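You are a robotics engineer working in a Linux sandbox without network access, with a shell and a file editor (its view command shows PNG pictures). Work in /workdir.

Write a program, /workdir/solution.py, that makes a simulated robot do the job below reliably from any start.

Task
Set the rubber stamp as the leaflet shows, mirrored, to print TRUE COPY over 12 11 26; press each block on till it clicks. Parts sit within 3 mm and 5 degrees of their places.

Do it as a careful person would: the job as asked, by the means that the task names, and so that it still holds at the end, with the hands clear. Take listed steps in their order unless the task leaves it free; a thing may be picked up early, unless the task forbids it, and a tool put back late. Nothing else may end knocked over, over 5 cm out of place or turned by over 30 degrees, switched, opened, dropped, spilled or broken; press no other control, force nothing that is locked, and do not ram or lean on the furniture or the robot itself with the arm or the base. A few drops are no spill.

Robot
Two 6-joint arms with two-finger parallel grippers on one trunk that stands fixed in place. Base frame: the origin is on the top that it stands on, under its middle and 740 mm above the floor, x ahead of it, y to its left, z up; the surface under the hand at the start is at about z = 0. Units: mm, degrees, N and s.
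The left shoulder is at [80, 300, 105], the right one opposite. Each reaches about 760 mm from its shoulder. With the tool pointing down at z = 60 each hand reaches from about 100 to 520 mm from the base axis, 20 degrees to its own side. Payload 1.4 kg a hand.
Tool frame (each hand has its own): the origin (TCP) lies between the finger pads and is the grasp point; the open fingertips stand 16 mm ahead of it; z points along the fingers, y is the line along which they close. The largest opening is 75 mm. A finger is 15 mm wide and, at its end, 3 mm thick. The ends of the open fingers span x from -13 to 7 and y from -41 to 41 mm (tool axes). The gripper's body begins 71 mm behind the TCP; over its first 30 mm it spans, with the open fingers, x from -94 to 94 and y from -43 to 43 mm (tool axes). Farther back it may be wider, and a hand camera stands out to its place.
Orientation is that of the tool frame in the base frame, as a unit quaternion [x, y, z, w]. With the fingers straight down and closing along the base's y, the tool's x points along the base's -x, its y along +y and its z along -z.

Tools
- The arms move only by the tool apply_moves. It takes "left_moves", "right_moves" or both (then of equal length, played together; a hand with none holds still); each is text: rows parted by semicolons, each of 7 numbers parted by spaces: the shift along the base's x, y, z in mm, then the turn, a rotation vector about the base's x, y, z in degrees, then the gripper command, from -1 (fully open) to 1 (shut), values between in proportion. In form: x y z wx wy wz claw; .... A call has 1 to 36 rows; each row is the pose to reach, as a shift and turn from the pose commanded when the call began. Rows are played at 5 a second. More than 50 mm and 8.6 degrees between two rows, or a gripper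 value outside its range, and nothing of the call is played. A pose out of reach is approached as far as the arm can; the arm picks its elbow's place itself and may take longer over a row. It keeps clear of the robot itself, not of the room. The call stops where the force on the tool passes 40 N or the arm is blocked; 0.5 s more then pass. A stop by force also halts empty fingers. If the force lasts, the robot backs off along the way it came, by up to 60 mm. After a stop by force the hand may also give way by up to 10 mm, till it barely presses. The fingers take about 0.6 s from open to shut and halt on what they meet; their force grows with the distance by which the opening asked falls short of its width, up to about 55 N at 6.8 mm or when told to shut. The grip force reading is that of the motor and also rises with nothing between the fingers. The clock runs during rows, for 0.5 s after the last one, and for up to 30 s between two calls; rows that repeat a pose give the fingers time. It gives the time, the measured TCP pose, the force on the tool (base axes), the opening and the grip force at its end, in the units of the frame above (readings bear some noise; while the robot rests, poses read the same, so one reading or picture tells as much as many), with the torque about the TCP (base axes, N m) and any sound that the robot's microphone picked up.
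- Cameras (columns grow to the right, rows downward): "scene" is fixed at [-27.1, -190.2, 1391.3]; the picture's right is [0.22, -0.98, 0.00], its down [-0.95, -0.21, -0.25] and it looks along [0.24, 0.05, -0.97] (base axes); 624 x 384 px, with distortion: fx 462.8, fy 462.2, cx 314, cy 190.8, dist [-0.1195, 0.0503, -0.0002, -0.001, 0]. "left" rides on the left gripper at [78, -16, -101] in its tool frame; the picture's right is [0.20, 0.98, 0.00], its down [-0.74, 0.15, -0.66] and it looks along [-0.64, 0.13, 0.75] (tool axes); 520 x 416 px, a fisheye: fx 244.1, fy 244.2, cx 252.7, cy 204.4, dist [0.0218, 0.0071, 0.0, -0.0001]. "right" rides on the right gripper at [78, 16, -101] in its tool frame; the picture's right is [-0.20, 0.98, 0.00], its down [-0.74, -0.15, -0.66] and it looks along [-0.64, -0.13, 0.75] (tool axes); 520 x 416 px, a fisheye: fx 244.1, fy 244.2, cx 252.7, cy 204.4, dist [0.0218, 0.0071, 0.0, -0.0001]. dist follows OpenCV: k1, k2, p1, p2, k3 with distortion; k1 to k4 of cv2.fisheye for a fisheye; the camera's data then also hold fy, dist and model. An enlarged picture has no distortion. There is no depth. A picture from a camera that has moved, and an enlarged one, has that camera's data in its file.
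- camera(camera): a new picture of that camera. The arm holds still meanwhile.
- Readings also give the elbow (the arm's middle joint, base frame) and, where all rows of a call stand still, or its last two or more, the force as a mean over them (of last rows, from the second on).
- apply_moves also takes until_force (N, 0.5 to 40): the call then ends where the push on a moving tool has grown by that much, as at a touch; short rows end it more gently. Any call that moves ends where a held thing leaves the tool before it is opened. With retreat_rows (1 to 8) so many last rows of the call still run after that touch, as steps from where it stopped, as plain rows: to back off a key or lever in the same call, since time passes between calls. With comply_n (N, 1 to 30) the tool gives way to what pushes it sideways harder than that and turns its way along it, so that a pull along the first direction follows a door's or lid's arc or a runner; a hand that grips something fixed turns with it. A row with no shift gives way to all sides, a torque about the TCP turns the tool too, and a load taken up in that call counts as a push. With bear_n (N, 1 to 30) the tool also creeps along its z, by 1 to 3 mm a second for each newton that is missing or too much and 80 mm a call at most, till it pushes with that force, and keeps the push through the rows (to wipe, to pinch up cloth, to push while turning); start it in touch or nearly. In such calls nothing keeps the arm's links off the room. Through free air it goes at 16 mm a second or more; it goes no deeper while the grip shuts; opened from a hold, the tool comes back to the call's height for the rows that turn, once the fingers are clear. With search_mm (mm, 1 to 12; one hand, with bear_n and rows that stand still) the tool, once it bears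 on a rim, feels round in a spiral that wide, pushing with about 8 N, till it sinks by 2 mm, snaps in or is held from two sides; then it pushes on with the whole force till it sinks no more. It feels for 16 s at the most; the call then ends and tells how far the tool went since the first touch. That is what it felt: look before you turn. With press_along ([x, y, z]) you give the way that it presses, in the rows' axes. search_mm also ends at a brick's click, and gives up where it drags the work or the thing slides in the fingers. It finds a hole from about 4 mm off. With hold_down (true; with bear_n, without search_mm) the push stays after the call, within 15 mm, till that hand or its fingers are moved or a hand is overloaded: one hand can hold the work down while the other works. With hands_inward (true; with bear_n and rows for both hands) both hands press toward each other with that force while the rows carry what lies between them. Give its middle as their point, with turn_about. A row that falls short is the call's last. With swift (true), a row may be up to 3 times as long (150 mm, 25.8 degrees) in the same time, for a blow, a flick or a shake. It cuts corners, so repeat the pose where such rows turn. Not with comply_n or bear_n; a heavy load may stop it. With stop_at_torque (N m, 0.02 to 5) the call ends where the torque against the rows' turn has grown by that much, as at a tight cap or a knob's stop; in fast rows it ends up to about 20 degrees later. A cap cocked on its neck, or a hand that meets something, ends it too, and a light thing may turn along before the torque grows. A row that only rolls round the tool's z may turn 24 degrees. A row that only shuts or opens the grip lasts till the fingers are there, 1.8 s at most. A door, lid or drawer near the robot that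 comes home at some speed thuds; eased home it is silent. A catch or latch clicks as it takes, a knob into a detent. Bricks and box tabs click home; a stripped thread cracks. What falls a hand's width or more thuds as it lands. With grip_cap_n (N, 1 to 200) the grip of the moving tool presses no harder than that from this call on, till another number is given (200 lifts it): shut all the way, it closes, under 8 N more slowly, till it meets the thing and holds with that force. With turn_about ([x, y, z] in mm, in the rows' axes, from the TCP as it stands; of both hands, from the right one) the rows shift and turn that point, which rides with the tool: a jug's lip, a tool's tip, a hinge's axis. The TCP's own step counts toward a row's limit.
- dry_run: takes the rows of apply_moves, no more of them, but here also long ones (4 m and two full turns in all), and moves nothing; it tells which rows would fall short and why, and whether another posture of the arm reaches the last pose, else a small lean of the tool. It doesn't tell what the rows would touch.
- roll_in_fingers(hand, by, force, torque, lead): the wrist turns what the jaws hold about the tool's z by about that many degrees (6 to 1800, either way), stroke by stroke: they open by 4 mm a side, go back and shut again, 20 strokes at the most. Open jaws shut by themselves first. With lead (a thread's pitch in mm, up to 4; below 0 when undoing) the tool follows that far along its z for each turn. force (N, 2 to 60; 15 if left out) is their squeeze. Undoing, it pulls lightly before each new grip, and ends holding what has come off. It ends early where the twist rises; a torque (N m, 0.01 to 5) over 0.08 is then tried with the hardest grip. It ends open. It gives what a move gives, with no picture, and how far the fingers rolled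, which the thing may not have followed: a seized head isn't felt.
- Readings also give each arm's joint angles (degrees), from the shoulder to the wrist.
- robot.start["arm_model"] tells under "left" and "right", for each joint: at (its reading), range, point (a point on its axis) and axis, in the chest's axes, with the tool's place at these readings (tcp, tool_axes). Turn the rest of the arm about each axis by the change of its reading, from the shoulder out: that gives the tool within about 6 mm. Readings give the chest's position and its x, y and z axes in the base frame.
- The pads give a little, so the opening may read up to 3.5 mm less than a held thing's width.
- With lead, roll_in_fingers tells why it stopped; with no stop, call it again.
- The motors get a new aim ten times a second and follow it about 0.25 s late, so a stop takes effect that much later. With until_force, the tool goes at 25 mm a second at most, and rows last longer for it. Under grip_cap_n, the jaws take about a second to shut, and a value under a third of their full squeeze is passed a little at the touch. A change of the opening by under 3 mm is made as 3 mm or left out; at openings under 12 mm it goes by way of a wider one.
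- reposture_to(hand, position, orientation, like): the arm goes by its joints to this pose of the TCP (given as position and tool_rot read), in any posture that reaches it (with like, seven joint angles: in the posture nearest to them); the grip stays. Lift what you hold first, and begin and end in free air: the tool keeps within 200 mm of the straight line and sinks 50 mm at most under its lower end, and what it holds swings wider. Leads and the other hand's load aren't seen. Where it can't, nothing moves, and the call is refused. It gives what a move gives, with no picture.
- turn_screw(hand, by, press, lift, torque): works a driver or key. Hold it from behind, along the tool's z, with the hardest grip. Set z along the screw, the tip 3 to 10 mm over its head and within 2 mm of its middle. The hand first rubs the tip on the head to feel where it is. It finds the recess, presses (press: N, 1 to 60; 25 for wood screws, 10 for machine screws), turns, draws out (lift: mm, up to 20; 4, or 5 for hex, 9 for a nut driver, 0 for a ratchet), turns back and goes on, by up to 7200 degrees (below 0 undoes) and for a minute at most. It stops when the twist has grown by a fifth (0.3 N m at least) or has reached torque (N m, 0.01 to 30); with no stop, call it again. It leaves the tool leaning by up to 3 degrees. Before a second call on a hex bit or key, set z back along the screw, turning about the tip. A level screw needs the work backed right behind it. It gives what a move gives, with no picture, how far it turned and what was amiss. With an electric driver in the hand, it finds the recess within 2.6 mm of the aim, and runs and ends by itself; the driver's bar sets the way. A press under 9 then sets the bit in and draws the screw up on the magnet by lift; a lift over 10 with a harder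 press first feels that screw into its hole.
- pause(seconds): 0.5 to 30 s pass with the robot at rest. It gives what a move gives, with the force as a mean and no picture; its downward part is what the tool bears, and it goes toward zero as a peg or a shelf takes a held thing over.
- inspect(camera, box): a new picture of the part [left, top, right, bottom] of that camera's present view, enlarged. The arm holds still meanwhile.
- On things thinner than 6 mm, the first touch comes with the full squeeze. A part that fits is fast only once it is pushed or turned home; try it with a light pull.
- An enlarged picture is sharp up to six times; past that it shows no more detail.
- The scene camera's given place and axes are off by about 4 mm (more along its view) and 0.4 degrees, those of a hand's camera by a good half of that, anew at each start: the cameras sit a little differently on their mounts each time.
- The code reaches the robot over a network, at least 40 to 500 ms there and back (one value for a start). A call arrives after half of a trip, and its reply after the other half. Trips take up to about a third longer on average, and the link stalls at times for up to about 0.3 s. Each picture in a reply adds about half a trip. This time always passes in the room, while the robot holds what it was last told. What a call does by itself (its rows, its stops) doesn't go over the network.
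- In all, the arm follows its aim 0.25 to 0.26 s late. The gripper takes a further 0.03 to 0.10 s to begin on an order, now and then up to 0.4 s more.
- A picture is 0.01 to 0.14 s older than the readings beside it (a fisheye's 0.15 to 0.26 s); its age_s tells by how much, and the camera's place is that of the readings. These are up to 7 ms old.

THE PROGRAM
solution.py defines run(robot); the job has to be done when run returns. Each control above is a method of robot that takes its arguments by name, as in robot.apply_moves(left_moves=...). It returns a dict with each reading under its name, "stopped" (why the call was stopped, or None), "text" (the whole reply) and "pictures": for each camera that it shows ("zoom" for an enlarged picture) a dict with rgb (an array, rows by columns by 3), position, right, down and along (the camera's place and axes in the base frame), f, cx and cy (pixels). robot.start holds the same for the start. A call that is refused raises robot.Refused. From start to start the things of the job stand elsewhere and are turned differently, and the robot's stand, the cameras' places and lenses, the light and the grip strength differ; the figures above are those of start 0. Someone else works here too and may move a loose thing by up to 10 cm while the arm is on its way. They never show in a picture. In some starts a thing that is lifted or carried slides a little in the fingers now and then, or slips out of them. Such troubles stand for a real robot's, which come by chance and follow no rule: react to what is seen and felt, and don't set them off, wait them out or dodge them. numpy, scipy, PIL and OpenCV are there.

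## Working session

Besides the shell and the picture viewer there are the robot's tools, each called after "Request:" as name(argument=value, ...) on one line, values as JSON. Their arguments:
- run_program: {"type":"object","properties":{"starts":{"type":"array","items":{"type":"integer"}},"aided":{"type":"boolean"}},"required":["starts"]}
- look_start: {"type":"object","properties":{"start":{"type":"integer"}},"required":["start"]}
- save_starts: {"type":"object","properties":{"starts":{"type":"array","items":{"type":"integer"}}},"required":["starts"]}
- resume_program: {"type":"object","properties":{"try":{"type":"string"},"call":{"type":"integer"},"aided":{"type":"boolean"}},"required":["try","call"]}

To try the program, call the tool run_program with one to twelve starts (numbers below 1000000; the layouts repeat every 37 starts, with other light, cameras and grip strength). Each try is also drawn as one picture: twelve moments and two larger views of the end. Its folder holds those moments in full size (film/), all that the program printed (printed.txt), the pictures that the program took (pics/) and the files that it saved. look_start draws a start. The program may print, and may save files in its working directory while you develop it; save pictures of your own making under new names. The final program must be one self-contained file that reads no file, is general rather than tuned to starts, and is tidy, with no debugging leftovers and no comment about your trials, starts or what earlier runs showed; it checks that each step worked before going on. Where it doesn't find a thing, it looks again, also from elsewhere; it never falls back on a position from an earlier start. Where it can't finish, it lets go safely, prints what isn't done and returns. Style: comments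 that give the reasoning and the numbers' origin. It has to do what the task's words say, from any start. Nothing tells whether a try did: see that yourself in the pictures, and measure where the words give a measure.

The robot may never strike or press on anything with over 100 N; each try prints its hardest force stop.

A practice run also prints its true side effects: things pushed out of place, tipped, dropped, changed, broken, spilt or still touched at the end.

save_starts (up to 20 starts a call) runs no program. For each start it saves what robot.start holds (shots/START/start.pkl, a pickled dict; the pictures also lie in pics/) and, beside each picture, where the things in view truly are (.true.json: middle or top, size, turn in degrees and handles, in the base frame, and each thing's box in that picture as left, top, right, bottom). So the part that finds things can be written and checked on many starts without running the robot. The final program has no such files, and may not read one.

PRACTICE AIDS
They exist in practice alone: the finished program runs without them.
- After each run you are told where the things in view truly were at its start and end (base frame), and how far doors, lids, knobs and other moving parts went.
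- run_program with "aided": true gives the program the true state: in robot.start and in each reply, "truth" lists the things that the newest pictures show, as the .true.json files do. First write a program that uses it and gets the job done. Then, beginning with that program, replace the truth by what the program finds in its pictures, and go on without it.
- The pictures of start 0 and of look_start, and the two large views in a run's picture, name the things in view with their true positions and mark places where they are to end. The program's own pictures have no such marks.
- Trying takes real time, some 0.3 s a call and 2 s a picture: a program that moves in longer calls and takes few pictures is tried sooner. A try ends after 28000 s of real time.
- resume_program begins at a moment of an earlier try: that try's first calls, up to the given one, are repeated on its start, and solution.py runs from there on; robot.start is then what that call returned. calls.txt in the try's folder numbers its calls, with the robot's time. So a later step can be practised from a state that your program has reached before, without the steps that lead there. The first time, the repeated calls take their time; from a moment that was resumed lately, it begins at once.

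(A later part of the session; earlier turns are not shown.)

Request:
run_program(starts=[0,3,9,22,5,1])

```text
start 0: the program ran to its end; ended at 1265 s after 628 calls; force stops 3, the hardest at 65 N; side effects: none; picture: runs/015_start0/film.png
truly, at the start (base frame, mm): letter t block middle [208.0, -40.0, 7.0], turned 112.0 degrees; letter r block middle [172.0, -115.0, 7.0], turned 178.0 degrees; letter u block middle [95.0, 25.0, 7.0], turned -85.0 degrees; letter e block middle [322.0, -429.0, 7.0], turned -53.0 degrees; letter c block middle [452.0, 74.0, 7.0], turned 176.0 degrees; letter o block middle [400.0, 30.0, 7.0], turned -119.0 degrees; letter p block middle [420.0, -42.0, 7.0], turned -179.0 degrees; letter y block middle [351.0, -199.0, 7.0], turned -111.0 degrees; figure one block middle [215.0, -364.0, 7.0], turned 7.0 degrees; figure two block middle [278.0, 139.0, 7.0], turned -166.0 degrees; figure one block middle [154.0, -238.0, 7.0], turned 32.0 degrees; figure one block middle [496.0, -113.0, 7.0], turned 75.0 degrees; figure two block middle [325.0, 125.0, 7.0], turned -55.0 degrees; figure six block middle [297.0, 207.0, 7.0], turned -173.0 degrees; stamp mount middle [314.0, -49.0, 51.0], turned -81.0 degrees; leaflet middle [640.0, -40.0, 133.0], turned -87.0 degrees
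truly, at the end (base frame, mm): letter t block middle [344.0, -106.0, 91.0], turned -80.0 degrees; letter r block middle [342.0, -90.0, 91.0], turned -81.0 degrees; letter u block middle [339.0, -74.0, 93.0], turned -78.0 degrees; letter e block middle [338.0, -46.0, 91.0], turned -80.0 degrees; letter c block middle [216.0, 95.0, 9.0], turned -157.0 degrees; letter o block middle [400.0, 30.0, 7.0], turned -119.0 degrees; letter p block middle [199.0, 29.0, 9.0], turned 58.0 degrees; letter y block middle [354.0, -203.0, 9.0], turned -65.0 degrees; figure one block middle [246.0, -380.0, 9.0], turned -143.0 degrees; figure two block middle [276.0, 137.0, 9.0], turned -152.0 degrees; figure one block middle [154.0, -238.0, 7.0], turned 32.0 degrees; figure one block middle [493.0, -4.0, 9.0], turned -150.0 degrees; figure two block middle [348.0, 119.0, 9.0], turned -55.0 degrees; figure six block middle [300.0, 210.0, 9.0], turned 68.0 degrees; stamp mount middle [315.0, -49.0, 51.0], turned -81.0 degrees
Not done: the fingers did not get down round a block 4
calls 628 real s 1738 cpu 50

start 3: the program ran to its end; ended at 1054 s after 523 calls; force stops 1, the hardest at 46 N; side effects: vr stamp type3 is still touched; picture: runs/015_start3/film.png
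truly, at the start (base frame, mm): letter t block middle [197.0, -175.0, 7.0], turned -149.0 degrees; letter r block middle [433.0, 195.0, 7.0], turned -36.0 degrees; letter u block middle [386.0, 416.0, 7.0], turned -30.0 degrees; letter e block middle [442.0, -168.0, 7.0], turned -163.0 degrees; letter c block middle [413.0, 115.0, 7.0], turned -41.0 degrees; letter o block middle [177.0, 377.0, 7.0], turned 127.0 degrees; letter p block middle [437.0, 64.0, 7.0], turned -154.0 degrees; letter y block middle [480.0, 480.0, 7.0], turned 150.0 degrees; figure one block middle [240.0, 281.0, 7.0], turned 135.0 degrees; figure two block middle [175.0, 151.0, 7.0], turned -22.0 degrees; figure one block middle [348.0, 328.0, 7.0], turned 49.0 degrees; figure one block middle [342.0, -228.0, 7.0], turned 131.0 degrees; figure two block middle [219.0, 110.0, 7.0], turned 83.0 degrees; figure six block middle [326.0, 481.0, 7.0], turned -128.0 degrees; stamp mount middle [326.0, 134.0, 51.0], turned -97.0 degrees; leaflet middle [619.0, 104.0, 133.0], turned -104.0 degrees
truly, at the end (base frame, mm): letter t block middle [339.0, 70.0, 91.0], turned -97.0 degrees; letter r block middle [341.0, 86.0, 91.0], turned -97.0 degrees; letter u block middle [342.0, 102.0, 91.0], turned -97.0 degrees; letter e block middle [247.0, 288.0, 248.0], turned -4.0 degrees; letter c block middle [429.0, 119.0, 9.0], turned -70.0 degrees; letter o block middle [221.0, 426.0, 9.0], turned 158.0 degrees; letter p block middle [451.0, 47.0, 9.0], turned -143.0 degrees; letter y block middle [480.0, 480.0, 7.0], turned 150.0 degrees; figure one block middle [270.0, 298.0, 9.0], turned -135.0 degrees; figure two block middle [228.0, 177.0, 9.0], turned 82.0 degrees; figure one block middle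 [342.0, 338.0, 9.0], turned 109.0 degrees; figure one block middle [341.0, -227.0, 9.0], turned 110.0 degrees; figure two block middle [218.0, 111.0, 9.0], turned 96.0 degrees; figure six block middle [326.0, 481.0, 7.0], turned -128.0 degrees; stamp mount middle [326.0, 133.0, 51.0], turned -97.0 degrees
Not done: a pose is out of the left arm's reach 3
calls 523 real s 1373 cpu 53

start 9: the program ran to its end; ended at 1695 s after 814 calls; force stops 3, the hardest at 83 N; side effects: vr stamp type7 is still touched; picture: runs/015_start9/film.png
truly, at the start (base frame, mm): letter t block middle [370.0, -247.0, 7.0], turned 48.0 degrees; letter r block middle [414.0, 81.0, 7.0], turned 88.0 degrees; letter u block middle [325.0, 55.0, 7.0], turned -102.0 degrees; letter e block middle [257.0, 31.0, 7.0], turned 146.0 degrees; letter c block middle [499.0, -200.0, 7.0], turned -119.0 degrees; letter o block middle [149.0, 14.0, 7.0], turned 138.0 degrees; letter p block middle [313.0, -280.0, 7.0], turned 128.0 degrees; letter y block middle [168.0, -224.0, 7.0], turned -12.0 degrees; figure one block middle [489.0, -89.0, 7.0], turned -152.0 degrees; figure two block middle [272.0, 199.0, 7.0], turned 11.0 degrees; figure one block middle [399.0, -292.0, 7.0], turned 73.0 degrees; figure one block middle [335.0, -327.0, 7.0], turned 153.0 degrees; figure two block middle [392.0, -84.0, 7.0], turned 16.0 degrees; figure six block middle [223.0, -245.0, 7.0], turned 52.0 degrees; stamp mount middle [296.0, -143.0, 51.0], turned -77.0 degrees; leaflet middle [613.0, -18.0, 133.0], turned -78.0 degrees
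truly, at the end (base frame, mm): letter t block middle [329.0, -198.0, 91.0], turned -77.0 degrees; letter r block middle [325.0, -182.0, 91.0], turned -77.0 degrees; letter u block middle [322.0, -167.0, 91.0], turned -77.0 degrees; letter e block middle [318.0, -151.0, 93.0], turned -77.0 degrees; letter c block middle [312.0, -126.0, 91.0], turned -77.0 degrees; letter o block middle [308.0, -111.0, 91.0], turned 103.0 degrees; letter p block middle [305.0, -95.0, 93.0], turned -76.0 degrees; letter y block middle [256.0, -302.0, 257.0], turned -180.0 degrees; figure one block middle [400.0, -157.0, 9.0], turned -77.0 degrees; figure two block middle [272.0, 199.0, 7.0], turned 11.0 degrees; figure one block middle [423.0, -298.0, 9.0], turned 88.0 degrees; figure one block middle [324.0, -350.0, 9.0], turned -139.0 degrees; figure two block middle [387.0, -92.0, 9.0], turned -89.0 degrees; figure six block middle [276.0, -305.0, 9.0], turned -68.0 degrees; stamp mount middle [296.0, -143.0, 51.0], turned -77.0 degrees
Not done: the right arm stopped: stopped in row 3 (right hand): the force on the tool passed its limit at 40 N (the readings are from after the stop); the commanded pose is now the measured one 7
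calls 814 real s 2570 cpu 60

start 22: the program ran to its end; ended at 1509 s after 685 calls; force stops 1, the hardest at 56 N; side effects: vr stamp type12 is still touched; picture: runs/015_start22/film.png
truly, at the start (base frame, mm): letter t block middle [380.0, 53.0, 7.0], turned -166.0 degrees; letter r block middle [279.0, 120.0, 7.0], turned -167.0 degrees; letter u block middle [158.0, -50.0, 7.0], turned 105.0 degrees; letter e block middle [114.0, 18.0, 7.0], turned 1.0 degrees; letter c block middle [343.0, -376.0, 7.0], turned -70.0 degrees; letter o block middle [331.0, 197.0, 7.0], turned -128.0 degrees; letter p block middle [167.0, -399.0, 7.0], turned 23.0 degrees; letter y block middle [276.0, 197.0, 7.0], turned 17.0 degrees; figure one block middle [143.0, -243.0, 7.0], turned -33.0 degrees; figure two block middle [452.0, -113.0, 7.0], turned -100.0 degrees; figure one block middle [411.0, -31.0, 7.0], turned -23.0 degrees; figure one block middle [284.0, -330.0, 7.0], turned 73.0 degrees; figure two block middle [338.0, 260.0, 7.0], turned -88.0 degrees; figure six block middle [164.0, 73.0, 7.0], turned 44.0 degrees; leaflet middle [620.0, -180.0, 133.0], turned -87.0 degrees; stamp mount middle [297.0, -63.0, 51.0], turned -92.0 degrees
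truly, at the end (base frame, mm): letter t block middle [315.0, -124.0, 91.0], turned -92.0 degrees; letter r block middle [315.0, -108.0, 91.0], turned -92.0 degrees; letter u block middle [445.0, -92.0, 9.0], turned 77.0 degrees; letter e block middle [316.0, -76.0, 91.0], turned -93.0 degrees; letter c block middle [317.0, -51.0, 91.0], turned -92.0 degrees; letter o block middle [333.0, 195.0, 7.0], turned -128.0 degrees; letter p block middle [197.0, -445.0, 9.0], turned 100.0 degrees; letter y block middle [271.0, 172.0, 9.0], turned -103.0 degrees; figure one block middle [248.0, -231.0, 9.0], turned -123.0 degrees; figure two block middle [425.0, -128.0, 9.0], turned -85.0 degrees; figure one block middle [411.0, -43.0, 9.0], turned -64.0 degrees; figure one block middle [278.0, -334.0, 9.0], turned -153.0 degrees; figure two block middle [248.0, -299.0, 261.0], turned -15.0 degrees; figure six block middle [164.0, 73.0, 7.0], turned 44.0 degrees; stamp mount middle [297.0, -63.0, 51.0], turned -92.0 degrees; leaflet middle [620.0, -180.0, 133.0], turned -87.0 degrees
Not done: a move of the right arm was refused: row 1 steps farther than a row can; nothing moved 5
calls 684 real s 2057 cpu 51

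start 5: the program ran to its end; ended at 386 s after 199 calls; force stops 0; side effects: vr stamp type0 is still touched; picture: runs/015_start5/film.png
truly, at the start (base frame, mm): letter t block middle [378.0, -201.0, 7.0], turned -124.0 degrees; letter r block middle [433.0, 35.0, 7.0], turned 170.0 degrees; letter u block middle [242.0, 91.0, 7.0], turned -96.0 degrees; letter e block middle [555.0, 27.0, 7.0], turned -44.0 degrees; letter c block middle [410.0, -136.0, 7.0], turned 86.0 degrees; letter o block middle [557.0, -217.0, 7.0], turned -112.0 degrees; letter p block middle [450.0, 98.0, 7.0], turned 133.0 degrees; letter y block middle [373.0, 61.0, 7.0], turned 172.0 degrees; figure one block middle [628.0, -218.0, 7.0], turned 18.0 degrees; figure two block middle [284.0, -42.0, 7.0], turned 87.0 degrees; figure one block middle [571.0, 82.0, 7.0], turned -179.0 degrees; figure one block middle [497.0, 62.0, 7.0], turned 120.0 degrees; figure two block middle [311.0, -159.0, 7.0], turned -74.0 degrees; figure six block middle [369.0, -86.0, 7.0], turned -55.0 degrees; stamp mount middle [515.0, -71.0, 51.0], turned -10.0 degrees; leaflet middle [643.0, 223.0, 133.0], turned -3.0 degrees
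truly, at the end (base frame, mm): letter t block middle [256.0, -314.0, 236.0], turned 0.0 degrees; letter r block middle [433.0, 35.0, 7.0], turned 170.0 degrees; letter u block middle [242.0, 91.0, 7.0], turned -96.0 degrees; letter e block middle [555.0, 27.0, 7.0], turned -44.0 degrees; letter c block middle [410.0, -136.0, 7.0], turned 86.0 degrees; letter o block middle [424.0, -268.0, 9.0], turned 83.0 degrees; letter p block middle [450.0, 98.0, 7.0], turned 133.0 degrees; letter y block middle [373.0, 61.0, 7.0], turned 172.0 degrees; figure one block middle [628.0, -218.0, 7.0], turned 18.0 degrees; figure two block middle [284.0, -42.0, 7.0], turned 87.0 degrees; figure one block middle [571.0, 82.0, 7.0], turned -179.0 degrees; figure one block middle [497.0, 62.0, 7.0], turned 120.0 degrees; figure two block middle [311.0, -159.0, 7.0], turned -74.0 degrees; figure six block middle [369.0, -86.0, 7.0], turned -55.0 degrees; stamp mount middle [515.0, -71.0, 51.0], turned -10.0 degrees; leaflet middle [643.0, 223.0, 133.0], turned -3.0 degrees
Not done: the right arm fell short of its aim 0
Traceback (most recent call last):
  File "solution.py", line 1944, in run
    try: _run(Recorder(robot))
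         ~~~~^^^^^^^^^^^^^^^^^
  File "solution.py", line 1912, in run
    arm.travel(REST)
    ~~~~~~~~~~^^^^^^
  File "solution.py", line 1188, in travel
    self.follow(*way)
    ~~~~~~~~~~~^^^^^^
  File "solution.py", line 1119, in follow
    raise Trouble(f'the {self.side} arm fell short of its aim')
<run_path>.Trouble: the right arm fell short of its aim

calls 199 real s 516 cpu 12

start 1: the program ran to its end; ended at 658 s after 365 calls; force stops 2, the hardest at 74 N; side effects: none; picture: runs/015_start1/film.png
truly, at the start (base frame, mm): letter t block middle [433.0, -390.0, 7.0], turned 158.0 degrees; letter r block middle [373.0, -221.0, 7.0], turned 40.0 degrees; letter u block middle [140.0, 121.0, 7.0], turned -9.0 degrees; letter e block middle [163.0, -78.0, 7.0], turned 124.0 degrees; letter c block middle [191.0, -446.0, 7.0], turned 54.0 degrees; letter o block middle [225.0, 44.0, 7.0], turned -42.0 degrees; letter p block middle [266.0, -316.0, 7.0], turned 101.0 degrees; letter y block middle [323.0, 92.0, 7.0], turned 45.0 degrees; figure one block middle [440.0, -22.0, 7.0], turned -138.0 degrees; figure two block middle [208.0, -127.0, 7.0], turned 171.0 degrees; figure one block middle [421.0, -110.0, 7.0], turned -99.0 degrees; figure one block middle [288.0, -412.0, 7.0], turned 56.0 degrees; figure two block middle [313.0, -269.0, 7.0], turned -105.0 degrees; figure six block middle [380.0, -124.0, 7.0], turned -151.0 degrees; leaflet middle [593.0, -257.0, 133.0], turned -90.0 degrees; stamp mount middle [296.0, -129.0, 51.0], turned -95.0 degrees
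truly, at the end (base frame, mm): letter t block middle [310.0, -192.0, 91.0], turned -95.0 degrees; letter r block middle [312.0, -167.0, 93.0], turned -95.0 degrees; letter e block middle [163.0, -78.0, 7.0], turned 124.0 degrees; letter c block middle [190.0, -444.0, 9.0], turned 100.0 degrees; letter o block middle [225.0, 44.0, 7.0], turned -42.0 degrees; letter p block middle [263.0, -317.0, 9.0], turned 148.0 degrees; letter y block middle [323.0, 92.0, 7.0], turned 45.0 degrees; figure one block middle [440.0, -22.0, 7.0], turned -138.0 degrees; figure two block middle [220.0, -62.0, 7.0], turned 155.0 degrees; figure one block middle [386.0, -44.0, 9.0], turned 26.0 degrees; figure one block middle [320.0, -418.0, 9.0], turned 117.0 degrees; figure two block middle [322.0, -325.0, 9.0], turned -91.0 degrees; figure six block middle [399.0, -178.0, 9.0], turned -91.0 degrees; stamp mount middle [296.0, -129.0, 51.0], turned -95.0 degrees; leaflet middle [593.0, -257.0, 133.0], turned -90.0 degrees
Not done: the right arm stopped: stopped in row 6 (right hand): the held thing left the tool; the commanded pose is now the measured one 2
calls 365 real s 802 cpu 30
```

```bash
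cd /workdir/runs; for r in 015_start0 015_start3 015_start9; do echo == $r; grep "TROUBLE\|SET\|SHORT\|HEARD" $r/notes.txt | cut -c1-150; done
```

```text
== 015_start0
[87] TROUBLE the fingers did not close on a block as they should
[235]    HEARD snap
[238] SET 0 T click 1 0.79 75 [ 0.6  -0.22  1.18  0.57  1.71  0.04]
[257]    HEARD snap
[259] TROUBLE the right arm fell short of its aim
[266]    SHORT ["row 3 (row 3: the arm would meet the robot's body; short by 4.0 mm and 0.0 degrees)"]
[266] TROUBLE the fingers did not get down round a block
[276] TROUBLE the fingers did not get down round a block
[360] TROUBLE the fingers did not close on a block as they should
[367]    SHORT ["row 3 (row 3: the arm would meet the robot's body; short by 5.0 mm and 0.0 degrees)"]
[368]    SHORT ["row 1 (row 1: the arm would meet the robot's body; short by 4.0 mm and 0.0 degrees)"]
[369]    SHORT ["row 1 (row 1: the arm would meet the robot's body; short by 4.0 mm and 0.0 degrees)"]
[370]    SHORT ["row 1 (row 1: the arm would meet the robot's body; short by 4.0 mm and 0.0 degrees)"]
[397] TROUBLE the right arm fell short of its aim
[423] SET 2 U click 0 0.46 30 [-0.32 -0.86  3.45  1.29 -0.17 -1.62]
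[444] TROUBLE a block did not go on its stud
[477] TROUBLE the right arm fell short of its aim
[479] TROUBLE the right arm fell short of its aim
[508] SET 3 E click 0 0.64 37 [-0.25  1.33  6.15 -0.55 -0.07 -0.46]
[516] TROUBLE the mount is not plain to see
[543] TROUBLE a block did not go on its stud
[582] TROUBLE a block did not go on its stud
[602] TROUBLE the mount is not plain to see
[617] TROUBLE the fingers did not get down round a block
[626] TROUBLE the fingers did not get down round a block
== 015_start3
[92]    HEARD snap
[95] SET 0 T click 1 0.85 80 [-0.22 -0.14  0.52 -0.44 -0.93  0.04]
[285]    HEARD snap
[287] TROUBLE the left arm fell short of its aim
[376] TROUBLE the block sits badly in the fingers
[398]    HEARD snap
[401] SET 2 U click 1 0.47 34 [ 0.83  0.34 -0.46 -2.41  1.7   1.91]
[405] TROUBLE the fingers did not get down round a block
[414] TROUBLE the fingers did not get down round a block
[420] TROUBLE the fingers did not get down round a block
[426] TROUBLE the fingers did not get down round a block
[435] TROUBLE the fingers did not get down round a block
[441] TROUBLE the fingers did not get down round a block
[450] TROUBLE the fingers did not get down round a block
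[489] TROUBLE the left arm fell short of its aim
[491] TROUBLE the left arm fell short of its aim
[519] TROUBLE the mount is not plain to see
[521] TROUBLE the left arm stopped: stopped in row 18 (left hand): the force on the tool passed its limit at 46 N (the readings are from after the sto
[521] TROUBLE a pose is out of the left arm's reach
[521] TROUBLE a pose is out of the left arm's reach
== 015_start9
[189]    HEARD snap
[192] SET 0 T click 1 0.9 93 [ 0.66 -0.27  1.08 -0.47  1.66 -0.14]
[414] TROUBLE a block did not go on its stud
[455] TROUBLE a block did not go on its stud
[495] TROUBLE a block did not go on its stud
[518] TROUBLE the block sits badly in the fingers
[544]    HEARD snap
[546] TROUBLE the right arm fell short of its aim
[560]    HEARD snap
[563] SET 2 U click 1 0.74 46 [ 0.26 -0.25  0.78 -0.64  1.23 -0.26]
[580] TROUBLE the right arm fell short of its aim
[592]    HEARD snap
[595] SET 4 C click 1 0.81 86 [ 0.93 -0.28  1.37 -0.72  1.85  0.13]
[612]    HEARD snap
[614] TROUBLE the right arm fell short of its aim
[640] TROUBLE the right arm fell short of its aim
[665] TROUBLE the right arm fell short of its aim
[692] TROUBLE the block sits badly in the fingers
[728] SET 6 P click 0 0.79 32 [ 0.07  0.15 -2.07 -0.22  0.27 -0.52]
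[729] TROUBLE the right arm fell short of its aim
[748] TROUBLE a block did not go on its stud
[774] TROUBLE a block did not go on its stud
[808] TROUBLE the right arm fell short of its aim
[812] TROUBLE the right arm stopped: stopped in row 3 (right hand): the force on the tool passed its limit at 40 N (the readings are from after the st
```

```bash
cd /workdir/runs; for r in 015_start22 015_start5 015_start1; do echo == $r; grep "TROUBLE\|SET\|SHORT\|HEARD" $r/notes.txt | cut -c1-150; done
```

```text
== 015_start22
[251]    HEARD snap
[254] SET 0 T click 1 0.87 83 [ 0.66 -0.15  1.08  0.59  1.91 -0.68]
[263] TROUBLE the fingers did not get down round a block
[286] TROUBLE the fingers did not get down round a block
[308]    HEARD snap
[310] TROUBLE the right arm fell short of its aim
[339] TROUBLE the block sits badly in the fingers
[364] TROUBLE the right arm fell short of its aim
[401] TROUBLE a block did not go on its stud
[428] TROUBLE the right arm fell short of its aim
[448] TROUBLE a block did not go on its stud
[477] TROUBLE a block did not go on its stud
[505] TROUBLE a block did not go on its stud
[535] TROUBLE a block did not go on its stud
[537] TROUBLE the right arm fell short of its aim
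[563]    HEARD snap
[566] SET 3 E click 1 0.83 78 [-0.8  -0.18  0.98  0.43 -1.82 -0.65]
[598] TROUBLE a block did not go on its stud
[630]    HEARD snap
[633] SET 4 C click 1 0.73 56 [ 0.85 -0.25  1.29 -0.14  1.81 -0.48]
[673] TROUBLE the fingers did not get down round a block
[682] TROUBLE a move of the right arm was refused: row 1 steps farther than a row can; nothing moved
== 015_start5
[18] TROUBLE a block cannot be looked at
[59] TROUBLE the block sits badly in the fingers
[82] TROUBLE the right arm fell short of its aim
[84] TROUBLE the right arm fell short of its aim
[85] TROUBLE the right arm fell short of its aim
[109] TROUBLE the right arm fell short of its aim
[111] TROUBLE the right arm fell short of its aim
[112] TROUBLE the right arm fell short of its aim
[113] TROUBLE the right arm fell short of its aim
[114] TROUBLE the right arm fell short of its aim
[139] TROUBLE the right arm fell short of its aim
[141] TROUBLE the right arm fell short of its aim
[158] TROUBLE the block sits badly in the fingers
[174] TROUBLE the block sits badly in the fingers
[198] TROUBLE the right arm fell short of its aim
== 015_start1
[95]    HEARD snap
[98] SET 0 T click 1 0.81 90 [ 1.17 -0.4   2.06  0.37  1.74  0.11]
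[208] TROUBLE a block did not go on its stud
[221] TROUBLE the fingers did not get down round a block
[227] TROUBLE the fingers did not get down round a block
[233] TROUBLE the fingers did not get down round a block
[239] TROUBLE the fingers did not get down round a block
[245] TROUBLE the fingers did not get down round a block
[251] TROUBLE the fingers did not get down round a block
[257] TROUBLE the fingers did not get down round a block
[263] TROUBLE the fingers did not get down round a block
[269] TROUBLE the fingers did not get down round a block
[274] TROUBLE a block is no longer as it was seen
[280] TROUBLE the fingers did not get down round a block
[286] TROUBLE the fingers did not get down round a block
[292] TROUBLE the right arm stopped: stopped in row 5 (right hand): the force on the tool passed its limit at 40 N (the readings are from after the st
[318] SET 1 R click 0 0.58 37 [ 0.04 -0.94  1.09  1.46  0.18 -1.4 ]
[363] TROUBLE the right arm stopped: stopped in row 6 (right hand): the held thing left the tool; the commanded pose is now the measured one
```

```bash
cd /workdir/runs; cat > /workdir/dev/n.sh <<'EOF'
#!/bin/bash
# n.sh RUN from to [all]
awk -F'[][]' -v a=$2 -v b=$3 '$2>=a && $2<=b' /workdir/runs/$1/notes.txt | if [ -n "$4" ]; then grep -v " learn "; else grep -v " play \| miss \| learn "; fi | sed 's/np.float64//g; s/  */ /g; s/the commanded pose is now the measured one//' | cut -c1-230
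EOF
chmod +x /workdir/dev/n.sh; ../dev/n.sh 015_start0 245 278 a; echo; ../dev/n.sh 015_start1 215 228 a
```

```text
[245] play right 4 {} lead [-0.42 -0.8 -0.78 0.77 0.31 -0.36] F [ 0.9 0.9 -1.3] w 17.0 
[245] miss [ 0.09 0.36 0.27 -0.25 -0.02 0.07] [-0.51 -0.45 -2.3 ]
[246] play right 21 {} lead [-0.29 0.53 -0.78 0.68 0.36 0.53] F [-2.3 -1.9 -1.1] w 17.0 
[246] miss [-0.08 -0. 0.23 -0.1 0.16 -0.17] [ 0.31 -1.07 -0.98]
[247] play right 20 {} lead [-0.06 0.26 -0.29 0.2 0.09 0.35] F [-4.2 -1.1 -1.2] w 17.0 
[247] miss [-0.29 0.34 -0.29 0.39 0.43 0.04] [ 1.55 -2.58 -0.95]
[248] mount 0.8 186 [ 1.19 -0.14 0.49 -0.01 0.32 -0.21] [0.11 0.09 0.3 0.29 0.27 0.12]
[248] held 1 1.0 40 [-1.54 0.21 -1.34 -0.1 2.11 0.07] [0.83 0.19 1.22 1.03 0.64 0.85]
[248] off [-3.07 1.48 33.5 -0.34 1.24 -0.05] tip [-3.07 -0.2 1.61] reach 7.6
[249] play right 6 {} lead [-0.35 0.42 1.84 -1.52 0.49 -0.16] F [0.1 0.8 6.7] w 17.0 
[249] miss [ 0.04 -0.97 -1.3 1. 0.04 -0.22] [ 0.28 0.5 11.19]
[249] settle 0 11.2 [ -0.59 -0.67 -11.18]
[249] offered [-0.64 0.73 20.16 1.17 0.44 0.28]
[250] play right 4 {} lead [-0.2 0.34 -0.24 0.11 0.4 -0.19] F [-0.9 -0.7 -1.7] w 17.0 
[250] miss [-0.15 0.2 -0.5 0.56 0.09 0.03] [ 0.39 -1.12 0.98]
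[251] play right 2 {} lead [ 0.31 0.52 0.71 -0.53 0.5 0.05] F [ 0.7 -0.1 1. ] w 17.0 
[251] miss [-0. 0.03 -0.05 -0.06 0. 0.32] [0.65 0.26 0.06]
[252] mount 0.81 186 [-1.38 -1.19 0.03 -0.05 0.45 0.27] [0.12 0.09 0.3 0.29 0.27 0.12]
[252] held 5 0.77 38 [ 0.28 0.12 -0.2 -0.11 -0.38 -0.02] [0.87 0.19 1.28 1. 0.66 0.82]
[252] off [-1.74 1.51 36.2 0.13 -0.8 -0.71] tip [-3.41 -0.13 1.91] reach 6.9
[253] play right 7 {} lead [-0.29 -0.65 0.53 -0.24 -0.48 -0.48] F [2.1 1.9 1.2] w 17.0 
[253] miss [-0.02 0.1 0.14 -0.35 -0.04 0.11] [ 0.89 0.48 -1.1 ]
[253] settle 0 1.5 [-0.9 -0.5 1.11]
[254] play right 2 {} lead [-0.16 -0.52 0.27 0.42 -0.26 -0.28] F [1.5 2.4 1. ] w 17.0 
[254] settle 1 1.1 [-0.38 -0.27 1.05]
[254] offered [-0.2 0.41 7.95 0.01 0.05 -0.12]
[255] play right 3 {'bear_n': 30, 'search_mm': 3, 'press_along': [0, 0, -1]} lead [-0.18 0.7 -2.4 3.24 0.46 -0.58] F [-2.5 -3.7 9.1] w 17.0 
[255] pressed [-2.58 0.13 3.41 1. 1.22 -0.37] None [[0.2, 0.1, 0.0]] w 17.0
[256] mount 0.79 159 [-1.04 -0.74 -1.22 -0.36 0.66 -0.16] [0.12 0.1 0.28 0.32 0.29 0.15]
[256] held 1 0.94 37 [ 0.8 -0. -0.95 -0.05 -0.24 0.15] [0.87 0.23 1.32 1.05 0.67 0.86]
[256] no click [-1.69 0.27 3.92 1.37 0.71 0.07]
[257] HEARD snap
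[257] play right 6 {'bear_n': 30, 'press_along': [0, 0, -1]} lead [-0.23 1.93 -4.73 5.6 0.44 -0.57] F [-2. -4.9 23.8] w 17.0 
[258] play right 3 {'grip_cap_n': 35.0} lead [-0.11 -1.21 -1.1 2.11 0.11 0.1 ] F [ 0.2 -3.6 17.7] w 35.0 
[259] play right 4 {} lead [-0.21 -2.69 -5.32 5.69 0.08 0.06] F [-1.8 -2. 1.9] w 35.0 
[259] miss [ 0.09 1.83 4.61 -4.94 0.03 0.04] [ 1.13 1. -30.55]
[259] TROUBLE the right arm fell short of its aim
[260] play right 4 {} lead [-0.14 -0.53 -0.83 0.99 0.01 -0.13] F [-1.3 -2.2 -1.4] w 35.0 
[260] miss [ 0.14 0.33 0.19 -0.46 -0.01 0.13] [ 0.66 1.4 -2.64]
[261] play right 15 {} lead [ 0.23 -0.56 0.44 0.57 -0.85 -0.32] F [0.3 0.5 0.7] w 35.0 
[261] miss [ 0.08 1.1 0.23 -1.18 0.32 0.2 ] [ 1.37 3.21 -7.06]
[262] in step [ 0.05 0.05 0.05 -0.11 -0.03 0. ]
[263] resting 1.79 0.78 0.93 129 0.0
[263] look right [96.68 28.26 7.85] up [ 1. 0. -0.]
[263] put 0.11 right lean 43 room 3.1 to [175. 100. 10.3] up [0.28 0. 0.96]
[264] play right 29 {} lead [-0.01 0.35 0.55 -0.45 -0.34 -0.56] F [0.9 0.6 0.4] w 35.0 
[264] miss [0.31 0.03 0.09 0.03 0.17 0.5 ] [-1.64 -0.52 -0.87]
[265] confirm 0.88 96 0.0 [ 1. -0.16 -1.34 0.18 -0.57 -0. ]
[266] play right 5 {} lead [-0.03 2.33 2.53 -4.54 -0.26 -0.16] F [-1.3 -0.1 1.1] w 35.0 
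[266] SHORT ["row 3 (row 3: the arm would meet the robot's body; short by 4.0 mm and 0.0 degrees)"]
[266] miss [ 0.01 -1.93 -1.9 4.11 -0.04 -0.12] [-0.56 -1.19 12.13]
[266] settle 0 12.2 [ 0.58 1.24 -12.08]
[266] TROUBLE the fingers did not get down round a block
[267] play right 4 {} lead [ 0.24 -0.83 -1.69 1.58 0.31 0.23] F [-0.6 0.3 -1.2] w 35.0 
[267] miss [-0.48 0.44 1.07 -1.15 -0.58 -0.46] [ 1.17 -1.71 -6.25]
[268] play right 20 {} lead [ 0.52 0.38 -2.15 1.23 1.21 1.08] F [-0.5 0.4 -1.7] w 35.0 
[268] miss [-0.81 -0.7 1.37 -0.62 -0.69 -0.7 ] [-1.15 -0.98 -4.09]
[269] in step [-0.12 0.03 -0.1 0.06 0.02 -0.01]
[270] play left 14 {} lead [ 0.19 -0.65 1.86 -0.67 -0.67 1.17] F [-2.7 0.6 -0.3] w 34.3 
[270] miss [ 0.14 1.47 -2.41 1.48 -0.11 -0.78] [ 0.94 -1.92 -0.19]
[271] resting 1.43 0.89 0.87 85 0.0
[271] look left [399.42 30.77 7.42] up [ 1. 0.01 -0. ]
[271] put 1.13 left lean 0 room 3.1 to [400. 125. 7.36] up [ 1. 0.01 -0. ]
[272] play left 7 {} lead [ 0.02 -2.24 2.37 -1.61 -0.47 1.39] F [-0.7 0.2 -0.5] w 34.3 
[272] miss [-0.35 1.43 -1.81 0.8 -0.2 -1.01] [ 3.76 -0.03 -2.15]
[273] confirm 0.81 76 0.0 [ 0.34 -1.34 -2.18 0.21 0.06 0.54]
[274] play left 4 {} lead [ 0.05 -0.65 2.38 -1.54 -0.12 1.33] F [-1.5 0.9 0.7] w 34.3 
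[274] miss [ 0.03 1.44 -1.72 0.68 0.64 -0.12] [ 4.09 -0.61 -3.39]
[274] settle 0 5.3 [-4.09 0.4 3.38]
[275] play left 2 {} lead [ 0.26 -1.04 0.99 -0.42 -0.31 0.54] F [-2.3 2.1 -1.1] w 34.3 
[275] settle 1 2.4 [ 1.53 -1.44 1.08]
[276] play left 2 {} lead [ 0.14 -0.58 1.7 -1.12 -0.4 0.31] F [-1.9 0.8 -1.1] w 34.3 
[276] settle 2 11.1 [-6.3 4.21 -8.12]
[276] TROUBLE the fingers did not get down round a block
[277] play left 4 {} lead [ 0.17 -1.58 2.38 -1.06 -0.28 0.4 ] F [-0.2 -0.2 -0.2] w 34.3 
[277] miss [-0.03 0.78 -2.93 1.87 -0.12 -0.08] [ 3.47 -2.43 7.33]
[278] play left 5 {} lead [-0.22 -1.46 3.05 -1.18 -0.71 1.22] F [-4. 1.2 -1.7] w 34.3 
[278] miss [-0.12 2.27 -3.6 1.99 0.2 -0.83] [ 4.57 -0.49 -1.18]

[215] play right 4 {} lead [-1.15 -3.93 -0.49 3.42 0.63 -1.16] F [-0.8 0.4 -1. ] w 35.0 
[215] miss [-0.24 1.78 -0.39 -2.22 0.17 -0.2 ] [ 9.79 1.27 -9.07]
[216] play right 4 {} lead [-1.04 -3.71 -0.84 3.38 0.62 -1.15] F [ 0.2 0.2 -1.6] w 35.0 
[216] miss [-0.11 0.48 -0.04 -2.06 0.01 -0. ] [ 8.26 2.12 -2.8 ]
[217] play right 8 {} lead [-1.13 -4. 0.39 3.58 0.66 -1.92] F [2.5 0.9 0.7] w 35.0 
[217] miss [ 1.36 2.67 0.48 -1.54 -0.04 1.53] [ -0.56 8.53 -17.32]
[218] resting 1.38 0.9 0.79 88 0.0
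[218] look right [ 407.93 -219.77 9.42] up [ 0.01 -0. 1. ]
[218] glyph R -1 0.953 ('P', -1) 0.869
[219] play right 8 {} lead [-1.1 -2.66 0.11 1.97 -0.01 -0.8 ] F [-1.1 0.2 0.1] w 35.0 
[219] miss [ 0.26 3.4 -0.98 -2.81 -0.56 1.2 ] [ 10.89 7.87 -17.69]
[220] confirm 0.85 97 0.0 [ 0.29 0.86 -1.39 -0.45 0.22 -0.01]
[220] glyph R 1 0.957 ('P', 1) 0.859
[221] play right 5 {} lead [-1.26 -1.9 2.46 0.29 0.47 -1.54] F [1.1 2.1 9.6] w 35.0 
[221] miss [ 0.25 2.64 -1.59 -1.13 0.11 0.85] [ 8.2 4.6 -9.99]
[221] settle 0 13.7 [-8.24 -4.57 10. ]
[221] TROUBLE the fingers did not get down round a block
[222] play right 4 {} lead [-1.11 -3.56 -0.28 3.13 0.49 -1.26] F [-0.5 -0.6 -0.9] w 35.0 
[222] miss [-0.15 2.02 -0.59 -2.29 -0.02 -0.28] [ 10.23 2.63 -10.73]
[223] play right 6 {} lead [-1.34 -3.48 -0.46 3.14 0.61 -0.7 ] F [-1.2 0.8 -1.5] w 35.0 
[223] miss [ 0.47 0.7 -0.41 -2.13 -0.02 1.09] [ 8.44 6.69 -3.73]
[224] resting 1.71 1.24 0.93 118 0.0
[224] look right [ 419.35 -221.39 9.28] up [ 0.01 -0. 1. ]
[224] glyph R -1 0.949 ('P', -1) 0.86
[225] play right 6 {} lead [-1.4 -3.92 0.54 2.12 -0.7 -1.71] F [ 0.3 1.4 -0.4] w 35.0 
[225] miss [ 0.69 2.32 0.33 -2.96 0.11 1.32] [ 6.48 6.56 -15.79]
[226] confirm 0.94 89 0.0 [-1.46 0.32 0.15 0.17 1.17 -0.27]
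[226] glyph R 1 0.945 ('P', 1) 0.843
[227] play right 4 {} lead [-1.1 -1.87 2.34 0.49 -0.31 -1.35] F [ 0.5 -0.2 10.7] w 35.2 
[227] miss [-0.06 2.61 -1.46 -1.33 -0.37 -0.03] [ 9.64 3.2 -10.07]
[227] settle 0 14.3 [-9.66 -3.31 10.04]
[227] TROUBLE the fingers did not get down round a block
[228] play right 4 {} lead [-1.23 -3.15 -1.15 3.86 -0.29 -1.36] F [-0.6 0.3 -1.2] w 35.0 
[228] miss [ 0.13 1.62 0.27 -3.02 -0.01 0.01] [ 9.11 3.32 -11.29]
```

```bash
cd /workdir/runs; for r in 015_start9 015_start22; do echo == $r; grep " off \|offered\|pressed\|no click\|HEARD\|SET" $r/notes.txt | sed 's/  */ /g; s/; the commanded pose is now the measured one//; s/\(\.[0-9]\)[0-9]/\1/g' | cut -c1-130 | head -75; done; cd ../dev; python3 - <<'EOF'
import pickle
s,log=pickle.load(open('/workdir/runs/015_start0/log.pkl','rb'))
for k in (234,254,256):
    r=log[k][2]; print(k+1,r['time']-log[k-1][2]['time'],{a:b for a,b in r.items() if a not in('text','pictures') and not a.startswith(('left','chest'))})
EOF
```

```text
== 015_start9
[174] off [-0.7 -0.8 31.7 0.1 -0.2 -0.4] tip [0.6 0.1 0.6] reach 8.3
[177] offered [-0.0 -0.0 8.4 0.0 -0.1 0.1]
[178] pressed [-1.6 -2.5 4.4 2.5 -0.8 -0.7] None [[-0.1, -0.2, -0.2]] w 17.1
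[179] no click [ 1.0 -3.3 7.5 2.4 -1.8 -0.5]
[182] off [-3.2 -2.2 39.9 0.6 1.2 0.2] tip [0.5 0.1 0.5] reach 8.2
[186] offered [ 0.2 -0.1 10.4 -0.2 0.5 -0.5]
[187] pressed [-0.8 0.1 3.1 1.1 -0.2 -0.5] None [[0.0, -0.2, 0.0]] w 17.1
[188] no click [ 1.1 -0.6 2.9 0.9 -0.4 -0.8]
[189] HEARD snap
[192] SET 0 T click 1 0.9 93 [ 0.6 -0.2 1.0 -0.4 1.6 -0.1]
[392] off [-1.4 0.0 38.2 0.1 -1.4 -0.3] tip [-3.9 0.1 -0.7] reach 8.5
[395] offered [-0.1 -0.6 8.7 -0.1 -0.2 -0.1]
[396] pressed [-1.7 -0.5 6.7 1.1 0.5 -1.5] None [[0.1, -0.1, 0.1]] w 17.4
[397] no click [ -0.9 -0.5 5.9 0.5 -13.1 -1.7]
[400] off [-6.1 -0.8 27.2 0.7 13.6 0.3] tip [-4.3 0.1 -0.9] reach 8.4
[404] offered [-2. 10.5 10.5 6.0 -0.0 -1.5]
[407] off [-4.3 -3.2 23.5 0.0 1.6 -0.2 ] tip [-5.3 0.1 -1.8] reach 7.3
[411] offered [-0.5 -1.0 7.1 3.3 0.3 -2.0]
[412] pressed [-2.2 -1.1 6.6 4.1 0.5 -4.4] None [[0.1, -0.1, 0.0]] w 17.4
[413] no click [ -2.7 -1.6 6.7 3.2 -13.8 -4.8]
[434] off [-3.5 -3.1 35.4 -0.7 3.7 -0.5] tip [-3.2 0.7 1.3] reach 6.7
[436] offered [-0.8 0.2 9.7 -0.2 -0.1 0.2]
[437] pressed [-2.3 0.4 9.2 0.3 0.4 -0.9] None [[0.0, -0.3, -0.1]] w 17.1
[438] no click [ 0.1 0.0 5.5 0.5 -23.4 -1.2]
[441] off [-12.5 7.0 32.7 0.3 21.5 1.0] tip [0.5 0.1 4.6] reach 9.4
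[445] offered [-5.3 -2.2 7.2 0.6 -0.2 -2.8]
[448] off [-5.9 1.0 27.2 0.4 0.4 -0.8] tip [-0.3 0.1 4.0] reach 8.7
[452] offered [-2.2 2.4 7.1 1.5 0.0 -1.2]
[453] pressed [-4.0 2.5 6.9 2. 0.0 -2.3] None [[-0.1, -0.1, 0.0]] w 17.1
[454] no click [-3.8 3.0 6.7 2.1 0.2 -2.3]
[478] off [-4.1 -1.4 36.7 -0.4 -0.2 -0.5] tip [-4.9 0.6 2.5] reach 5.4
[479] offered [ 1.1 0.1 9.1 -0.0 -0.0 -0.1 ]
[480] pressed [-0.3 0.6 8.9 1.9 1.9 -0.4] None [[-0.1, -0.2, 0.0]] w 17.1
[481] no click [ 2.3 0.0 5.4 1.8 20.1 -0.8]
[484] off [ -4.6 1.2 20.3 -0.3 -17.8 0.2] tip [-4.2 0.5 3.0] reach 5.8
[488] offered [-0.4 1.5 7.1 5.4 1.5 -0.7]
[489] pressed [-2.2 1.6 7.2 5. 1.0 -2.4 ] None [[-0.1, -0.2, 0.0]] w 17.1
[490] no click [-3.3 1.8 9.7 5.0 12.7 -1.5]
[493] off [ -4.1 -12.2 15.7 -4.8 -15.0 -1.3] tip [-2.8 0.5 4.1] reach 6.8
[494] offered [ -4.8 -13.1 2.8 -3.7 -0.7 -0.8]
[518] off [ -1.3 -0.9 38.1 -0.2 -17.7 -0.3] tip [-2.4 0.2 0.9] reach 14.2
[539] off [-2.6 -0.2 37.1 -0.6 -1.6 -0.2 ] tip [-2.6 0.0 0.2] reach 9.2
[541] offered [-0.3 -0.1 9.0 0.1 0.1 0.0]
[542] pressed [-0.8 0.0 2.1 1.3 0.3 -0.7] None [[-0.1, -0.1, -0.1]] w 17.4
[543] no click [-0.5 -0.3 2.0 1.2 -0.1 -0.8]
[544] HEARD snap
[556] off [-5.2 0.1 35.4 -0.7 -1.5 0.1 ] tip [-2.2 0.3 0.5] reach 7.2
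[557] offered [ 0.2 -0.1 8.5 0.0 -0.1 -0.2 ]
[558] pressed [-0.9 -0.6 2.9 1.1 0.2 -0.9] None [[-0.1, -0.1, -0.1]] w 17.1
[559] no click [ 5.1 -0.6 0.4 1.8 -23.3 -1.4]
[560] HEARD snap
[563] SET 2 U click 1 0.7 46 [ 0.2 -0.2 0.7 -0.6 1.2 -0.2]
[571] off [-7.1 1.6 33.5 -1. -2.2 0.2] tip [0.6 0.4 0.1] reach 8.4
[575] offered [-0.7 -0.9 8.3 0.1 0.0 -0.0]
[576] pressed [-0.1 -0.2 1.6 1.8 -0.7 -0.3] None [[-0.1, 0.2, -3.7]] w 17.1
[577] no click [ 4.7 -1. 0.7 2.9 -24.1 -0.3]
[589] off [ 1.8 1.8 37.5 -0.3 -1.1 -0.7] tip [-0.7 0.2 1.1] reach 6.8
[591] offered [ 0.7 -0.2 8.2 -0.4 -0.3 0.0]
[592] HEARD snap
[592] pressed [ 2.5 -1.0 3.1 1.3 -0.0 -0.4] stopped in row 3 (right hand): it sank and bears again, or is held from two sides [[-0
[595] SET 4 C click 1 0.8 86 [ 0.9 -0.2 1.3 -0.7 1.8 0.1]
[605] off [-3.7 1.9 33.5 0.6 1.1 -0.1] tip [-4.3 -0.1 -0.6] reach 7.7
[609] offered [-0.0 -0.1 7.7 -0.2 -0.2 -0.2]
[610] pressed [-2.7 0.3 0.8 0.6 -0.1 -0.5] None [[0.1, 0.1, -0.2]] w 17.1
[611] no click [-1.4 0.2 1.9 0.1 -3.3 -0.3]
[612] HEARD snap
[623] off [-4.8 -1.6 36.9 -0.8 -0.2 0.0] tip [-0.7 0.1 1.2] reach 6.8
[627] offered [-0.9 -0.3 8.0 -0.2 -0.2 0.0]
[628] pressed [-1.9 0.5 6.7 1.8 -0.0 -0.9] None [[0.1, -0.2, 0.1]] w 17.1
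[629] no click [ 1.9 0.0 6.3 2.8 15.2 -1.8]
[632] off [-18.6 14.7 30.0 2.1 -11.6 1.1] tip [-1.6 0.3 0.3] reach 6.0
[636] offered [-0.3 0.3 8.2 -1.2 -0.5 0.2]
[637] pressed [-2.6 -0.0 7.4 -0.1 -0.7 0.6] None [[0.1, -0.1, -0.1]] w 17.1
[638] no click [-5.5 -0.0 8.5 -0.7 19.3 0.5]
[658] off [-5.5 -2.2 36.0 -1.0 -5.4 0.2] tip [1.0 0.3 0.1] reach 9.6
== 015_start22
[246] off [ 0.6 0.1 36.5 0.5 -0.3 -0.4] tip [-0.4 0.4 0.5] reach 11.2
[250] offered [-0.6 -0.4 10.4 0.2 0.1 0.2]
[251] HEARD snap
[251] pressed [ 1.2 -1.4 2.5 0.6 1.0 -0.3] stopped in row 3 (right hand): it sank and bears again, or is held from two sides [[-0.
[254] SET 0 T click 1 0.8 83 [ 0.6 -0.1 1.0 0.5 1.9 -0.6]
[301] off [-0.8 4.6 34.6 -0.2 -1.1 -0.7] tip [-1.7 0.4 3.9] reach 6.4
[305] offered [-0.3 -0.3 7.9 0.0 -0.4 0.3]
[306] pressed [-1.0 -0.6 1.7 0.4 -0.1 -0.7] None [[-0.1, 0.0, -0.1]] w 17.1
[307] no click [ 3.3 -0.2 -1.6 1.2 -23.7 -0.8]
[308] HEARD snap
[321] off [-1.1 0.6 36.3 -0.5 -1.2 -0.6] tip [-0.6 0.4 0.9] reach 8.4
[325] offered [-0.9 0.1 8.8 -0.4 -0.3 0.4]
[326] pressed [-2.9 1.8 6.5 0.6 0.2 0.1] None [[-0.1, 0.1, 0.0]] w 17.1
[327] no click [-3.4 3.1 5.2 1.1 2.2 0.4]
[330] off [-8.0 5.9 19.3 0.3 -1.4 -0. ] tip [-0.5 0.2 1.9] reach 8.3
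[334] offered [-2.9 -0.7 10.0 0.3 -0.9 0.1]
[335] pressed [-5.3 3.5 5.7 1.6 0.3 -0.8] None [[0.1, -0.1, -0.1]] w 17.1
[336] no click [ -4.8 2.1 5. 1.9 -10.3 -1.1]
[339] off [-5.4 4.7 16.3 0.5 -3.6 0.2] tip [1.0 0.4 2.9 ] reach 12.4
[357] off [-1.4 -0.3 36.4 -0.4 -1.4 -0.7] tip [-2.5 0.4 -0.4] reach 7.2
[361] offered [-0.3 -1.2 8.1 0.1 0.1 0.1]
[362] pressed [-3.8 2.2 6.8 1.8 1.3 -0.0] None [[0.0, 0.1, 0.0]] w 17.1
[363] no click [-2.6 3.2 6.9 2.4 2.3 0.2]
[381] off [-4.7 -2.2 35.9 0.3 -1.2 -0.4] tip [-3.2 0.5 1.0] reach 8.1
[385] offered [-0.0 -0.7 8.3 -0.1 -0.0 0.5]
[386] pressed [-4. 4.3 7.1 3.5 2.6 -0.3] None [[0.0, 0.2, 0.2]] w 17.1
[387] no click [-3.9 5.6 9.0 3.5 12.7 0.0]
[390] off [ -0.6 -3.0 13.7 -2.7 -12.6 0.6] tip [-2.9 0.2 1.2] reach 8.6
[394] offered [-0.0 -1.3 6.6 -0.9 0.8 0.9]
[395] pressed [-1.9 -2.1 6.6 2.1 1.8 1.1] None [[-0.1, 0.2, 0.0]] w 17.1
[396] no click [-1.4 -2.3 6.3 2.4 1.5 0.9]
[399] off [ 2.9 -7.5 33.2 -2.1 -1.0 0.3] tip [-3.6 0.3 0.7] reach 8.1
[400] offered [ 2.7 -7. 18.1 -0.8 -0.7 -0.0]
[419] off [-1.8 0.3 37.2 0.0 -1.3 -0.3] tip [-3.6 0.5 0.8] reach 7.7
[423] offered [-0.0 0.0 10.5 0.5 -0.0 0.1]
[424] pressed [-1.1 1.6 7.4 4.4 3.8 -0.0] None [[0.1, 0.1, 0.3]] w 17.1
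[425] no click [ 0.2 0.2 2.6 3.2 35.6 -0.0]
[438] off [-3.4 -1.8 41.2 0.3 -0.8 -0.5] tip [-2.7 0.3 1.0] reach 6.4
[439] offered [-3.4 -0.2 22.9 1.2 1.3 0.1]
[442] off [-1.0 0.4 35.7 -0.5 -0.8 -0.2] tip [-3.0 0.6 0.8] reach 6.4
[443] offered [-2.0 -0.4 23.2 1.1 1.4 -0.0]
[446] off [-2.9 0.0 38.5 -0.2 0.2 -0.2 ] tip [-3.4 0.3 0.6] reach 5.9
[447] offered [-8.3 3.6 10.3 1.0 1.7 0.4 ]
[467] off [-2.5 -1.1 33.0 -0.2 -1.9 -0.0] tip [-1.8 0.4 2.4] reach 6.8
[468] offered [-2.9 2.1 23.5 1.4 1.6 0.0]
[471] off [-2.8 0.6 36.2 -0.1 -0.7 -0.0] tip [-2.0 0.5 2.5] reach 6.8
[472] offered [-2.1 0.3 23.0 1.1 1.6 0.0]
[475] off [-3.8 2.0 38.5 -0.1 1.2 -0.5] tip [-1.9 0.7 2.3] reach 6.8
[476] offered [-1.6 0.2 22.6 1.3 1.3 -0.0]
[495] off [-4.8 -1.3 33.8 -0.2 -1.3 -0.2 ] tip [-5. 0.6 0.7] reach 6.7
[496] offered [-9.8 3.8 12.1 0.7 2.5 0.3]
[499] off [-0.8 0.9 36.6 0.4 -0.2 -0.0] tip [-5.4 0.4 0.6] reach 6.3
[500] offered [-2.8 0.7 22.5 1.3 1.5 0.0]
[503] off [-0.6 -2.9 34.9 -0.6 -0.2 -0.2] tip [-5.2 0.4 0.3] reach 6.7
[504] offered [-3.0 1.6 22.9 1.5 1.6 -0.0]
[522] off [-2.3 -1.6 36.4 -0.0 -1.2 -0.1] tip [-4.2 0.6 2.2] reach 6.4
[523] offered [-3.7 1.6 22.6 1.5 1.8 0.0]
[526] off [ 1.9 -1.5 30.3 -0.6 -2.2 -0.0] tip [-3.6 0.2 3.4] reach 6.6
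[527] offered [-5.5 3.8 15.3 1.7 2. 0.1]
[530] off [-2.4 0.2 37.5 0.8 -0.3 -0.3] tip [-4.1 0.7 2.8] reach 6.7
[532] offered [-0.6 0.6 8.6 -0.1 0.1 0.5 ]
[533] pressed [-4.5 2.9 7.4 3.3 4.2 0.8] None [[0.0, -0.1, 0.5]] w 17.1
[534] no click [-5.8 3.6 7.0 3.3 4.7 0.7]
[558] off [-2.8 -3. 40.7 -0.2 -1.2 0.1] tip [-0.5 0.4 0.4] reach 6.9
[562] offered [-2.2 -1.7 10.2 -1.3 0.2 -1.7]
[563] HEARD snap
[563] pressed [-1.5 -2.1 1.4 -0.3 -3.1 -1.6] stopped in row 3 (left hand): it sank and bears again, or is held from two sides [[1.
[566] SET 3 E click 1 0.8 78 [-0.8 -0.1 0.9 0.4 -1.8 -0.6]
[574] off [ 1.0 -1.4 36.9 -0.5 -0.9 0.3] tip [ 0.6 0.5 -0.3] reach 10.4
[578] offered [ 0.3 -1.0 8.4 -0.1 -0.0 0.0]
[579] pressed [ 0.6 -2.6 5.6 0.5 0.7 -0.2] None [[0.1, 0.1, -0.1]] w 17.1
[580] no click [ 1.3 -2.7 6.4 0.9 0.1 -0.3]
[583] off [-1.5 -3.1 35.1 -0.9 0.0 0.4] tip [ 0.0 0.3 -0.5 ] reach 9.9
[586] offered [ 0.2 -0.9 8.7 -0.7 -0.3 -0.2]
[587] pressed [-3.7 1.8 6.4 0.7 1.1 -1.0] None [[0.1, 0.0, 0.0]] w 17.1Traceback (most recent call last):
  File "<stdin>", line 4, in <module>
KeyError: 'time'
```

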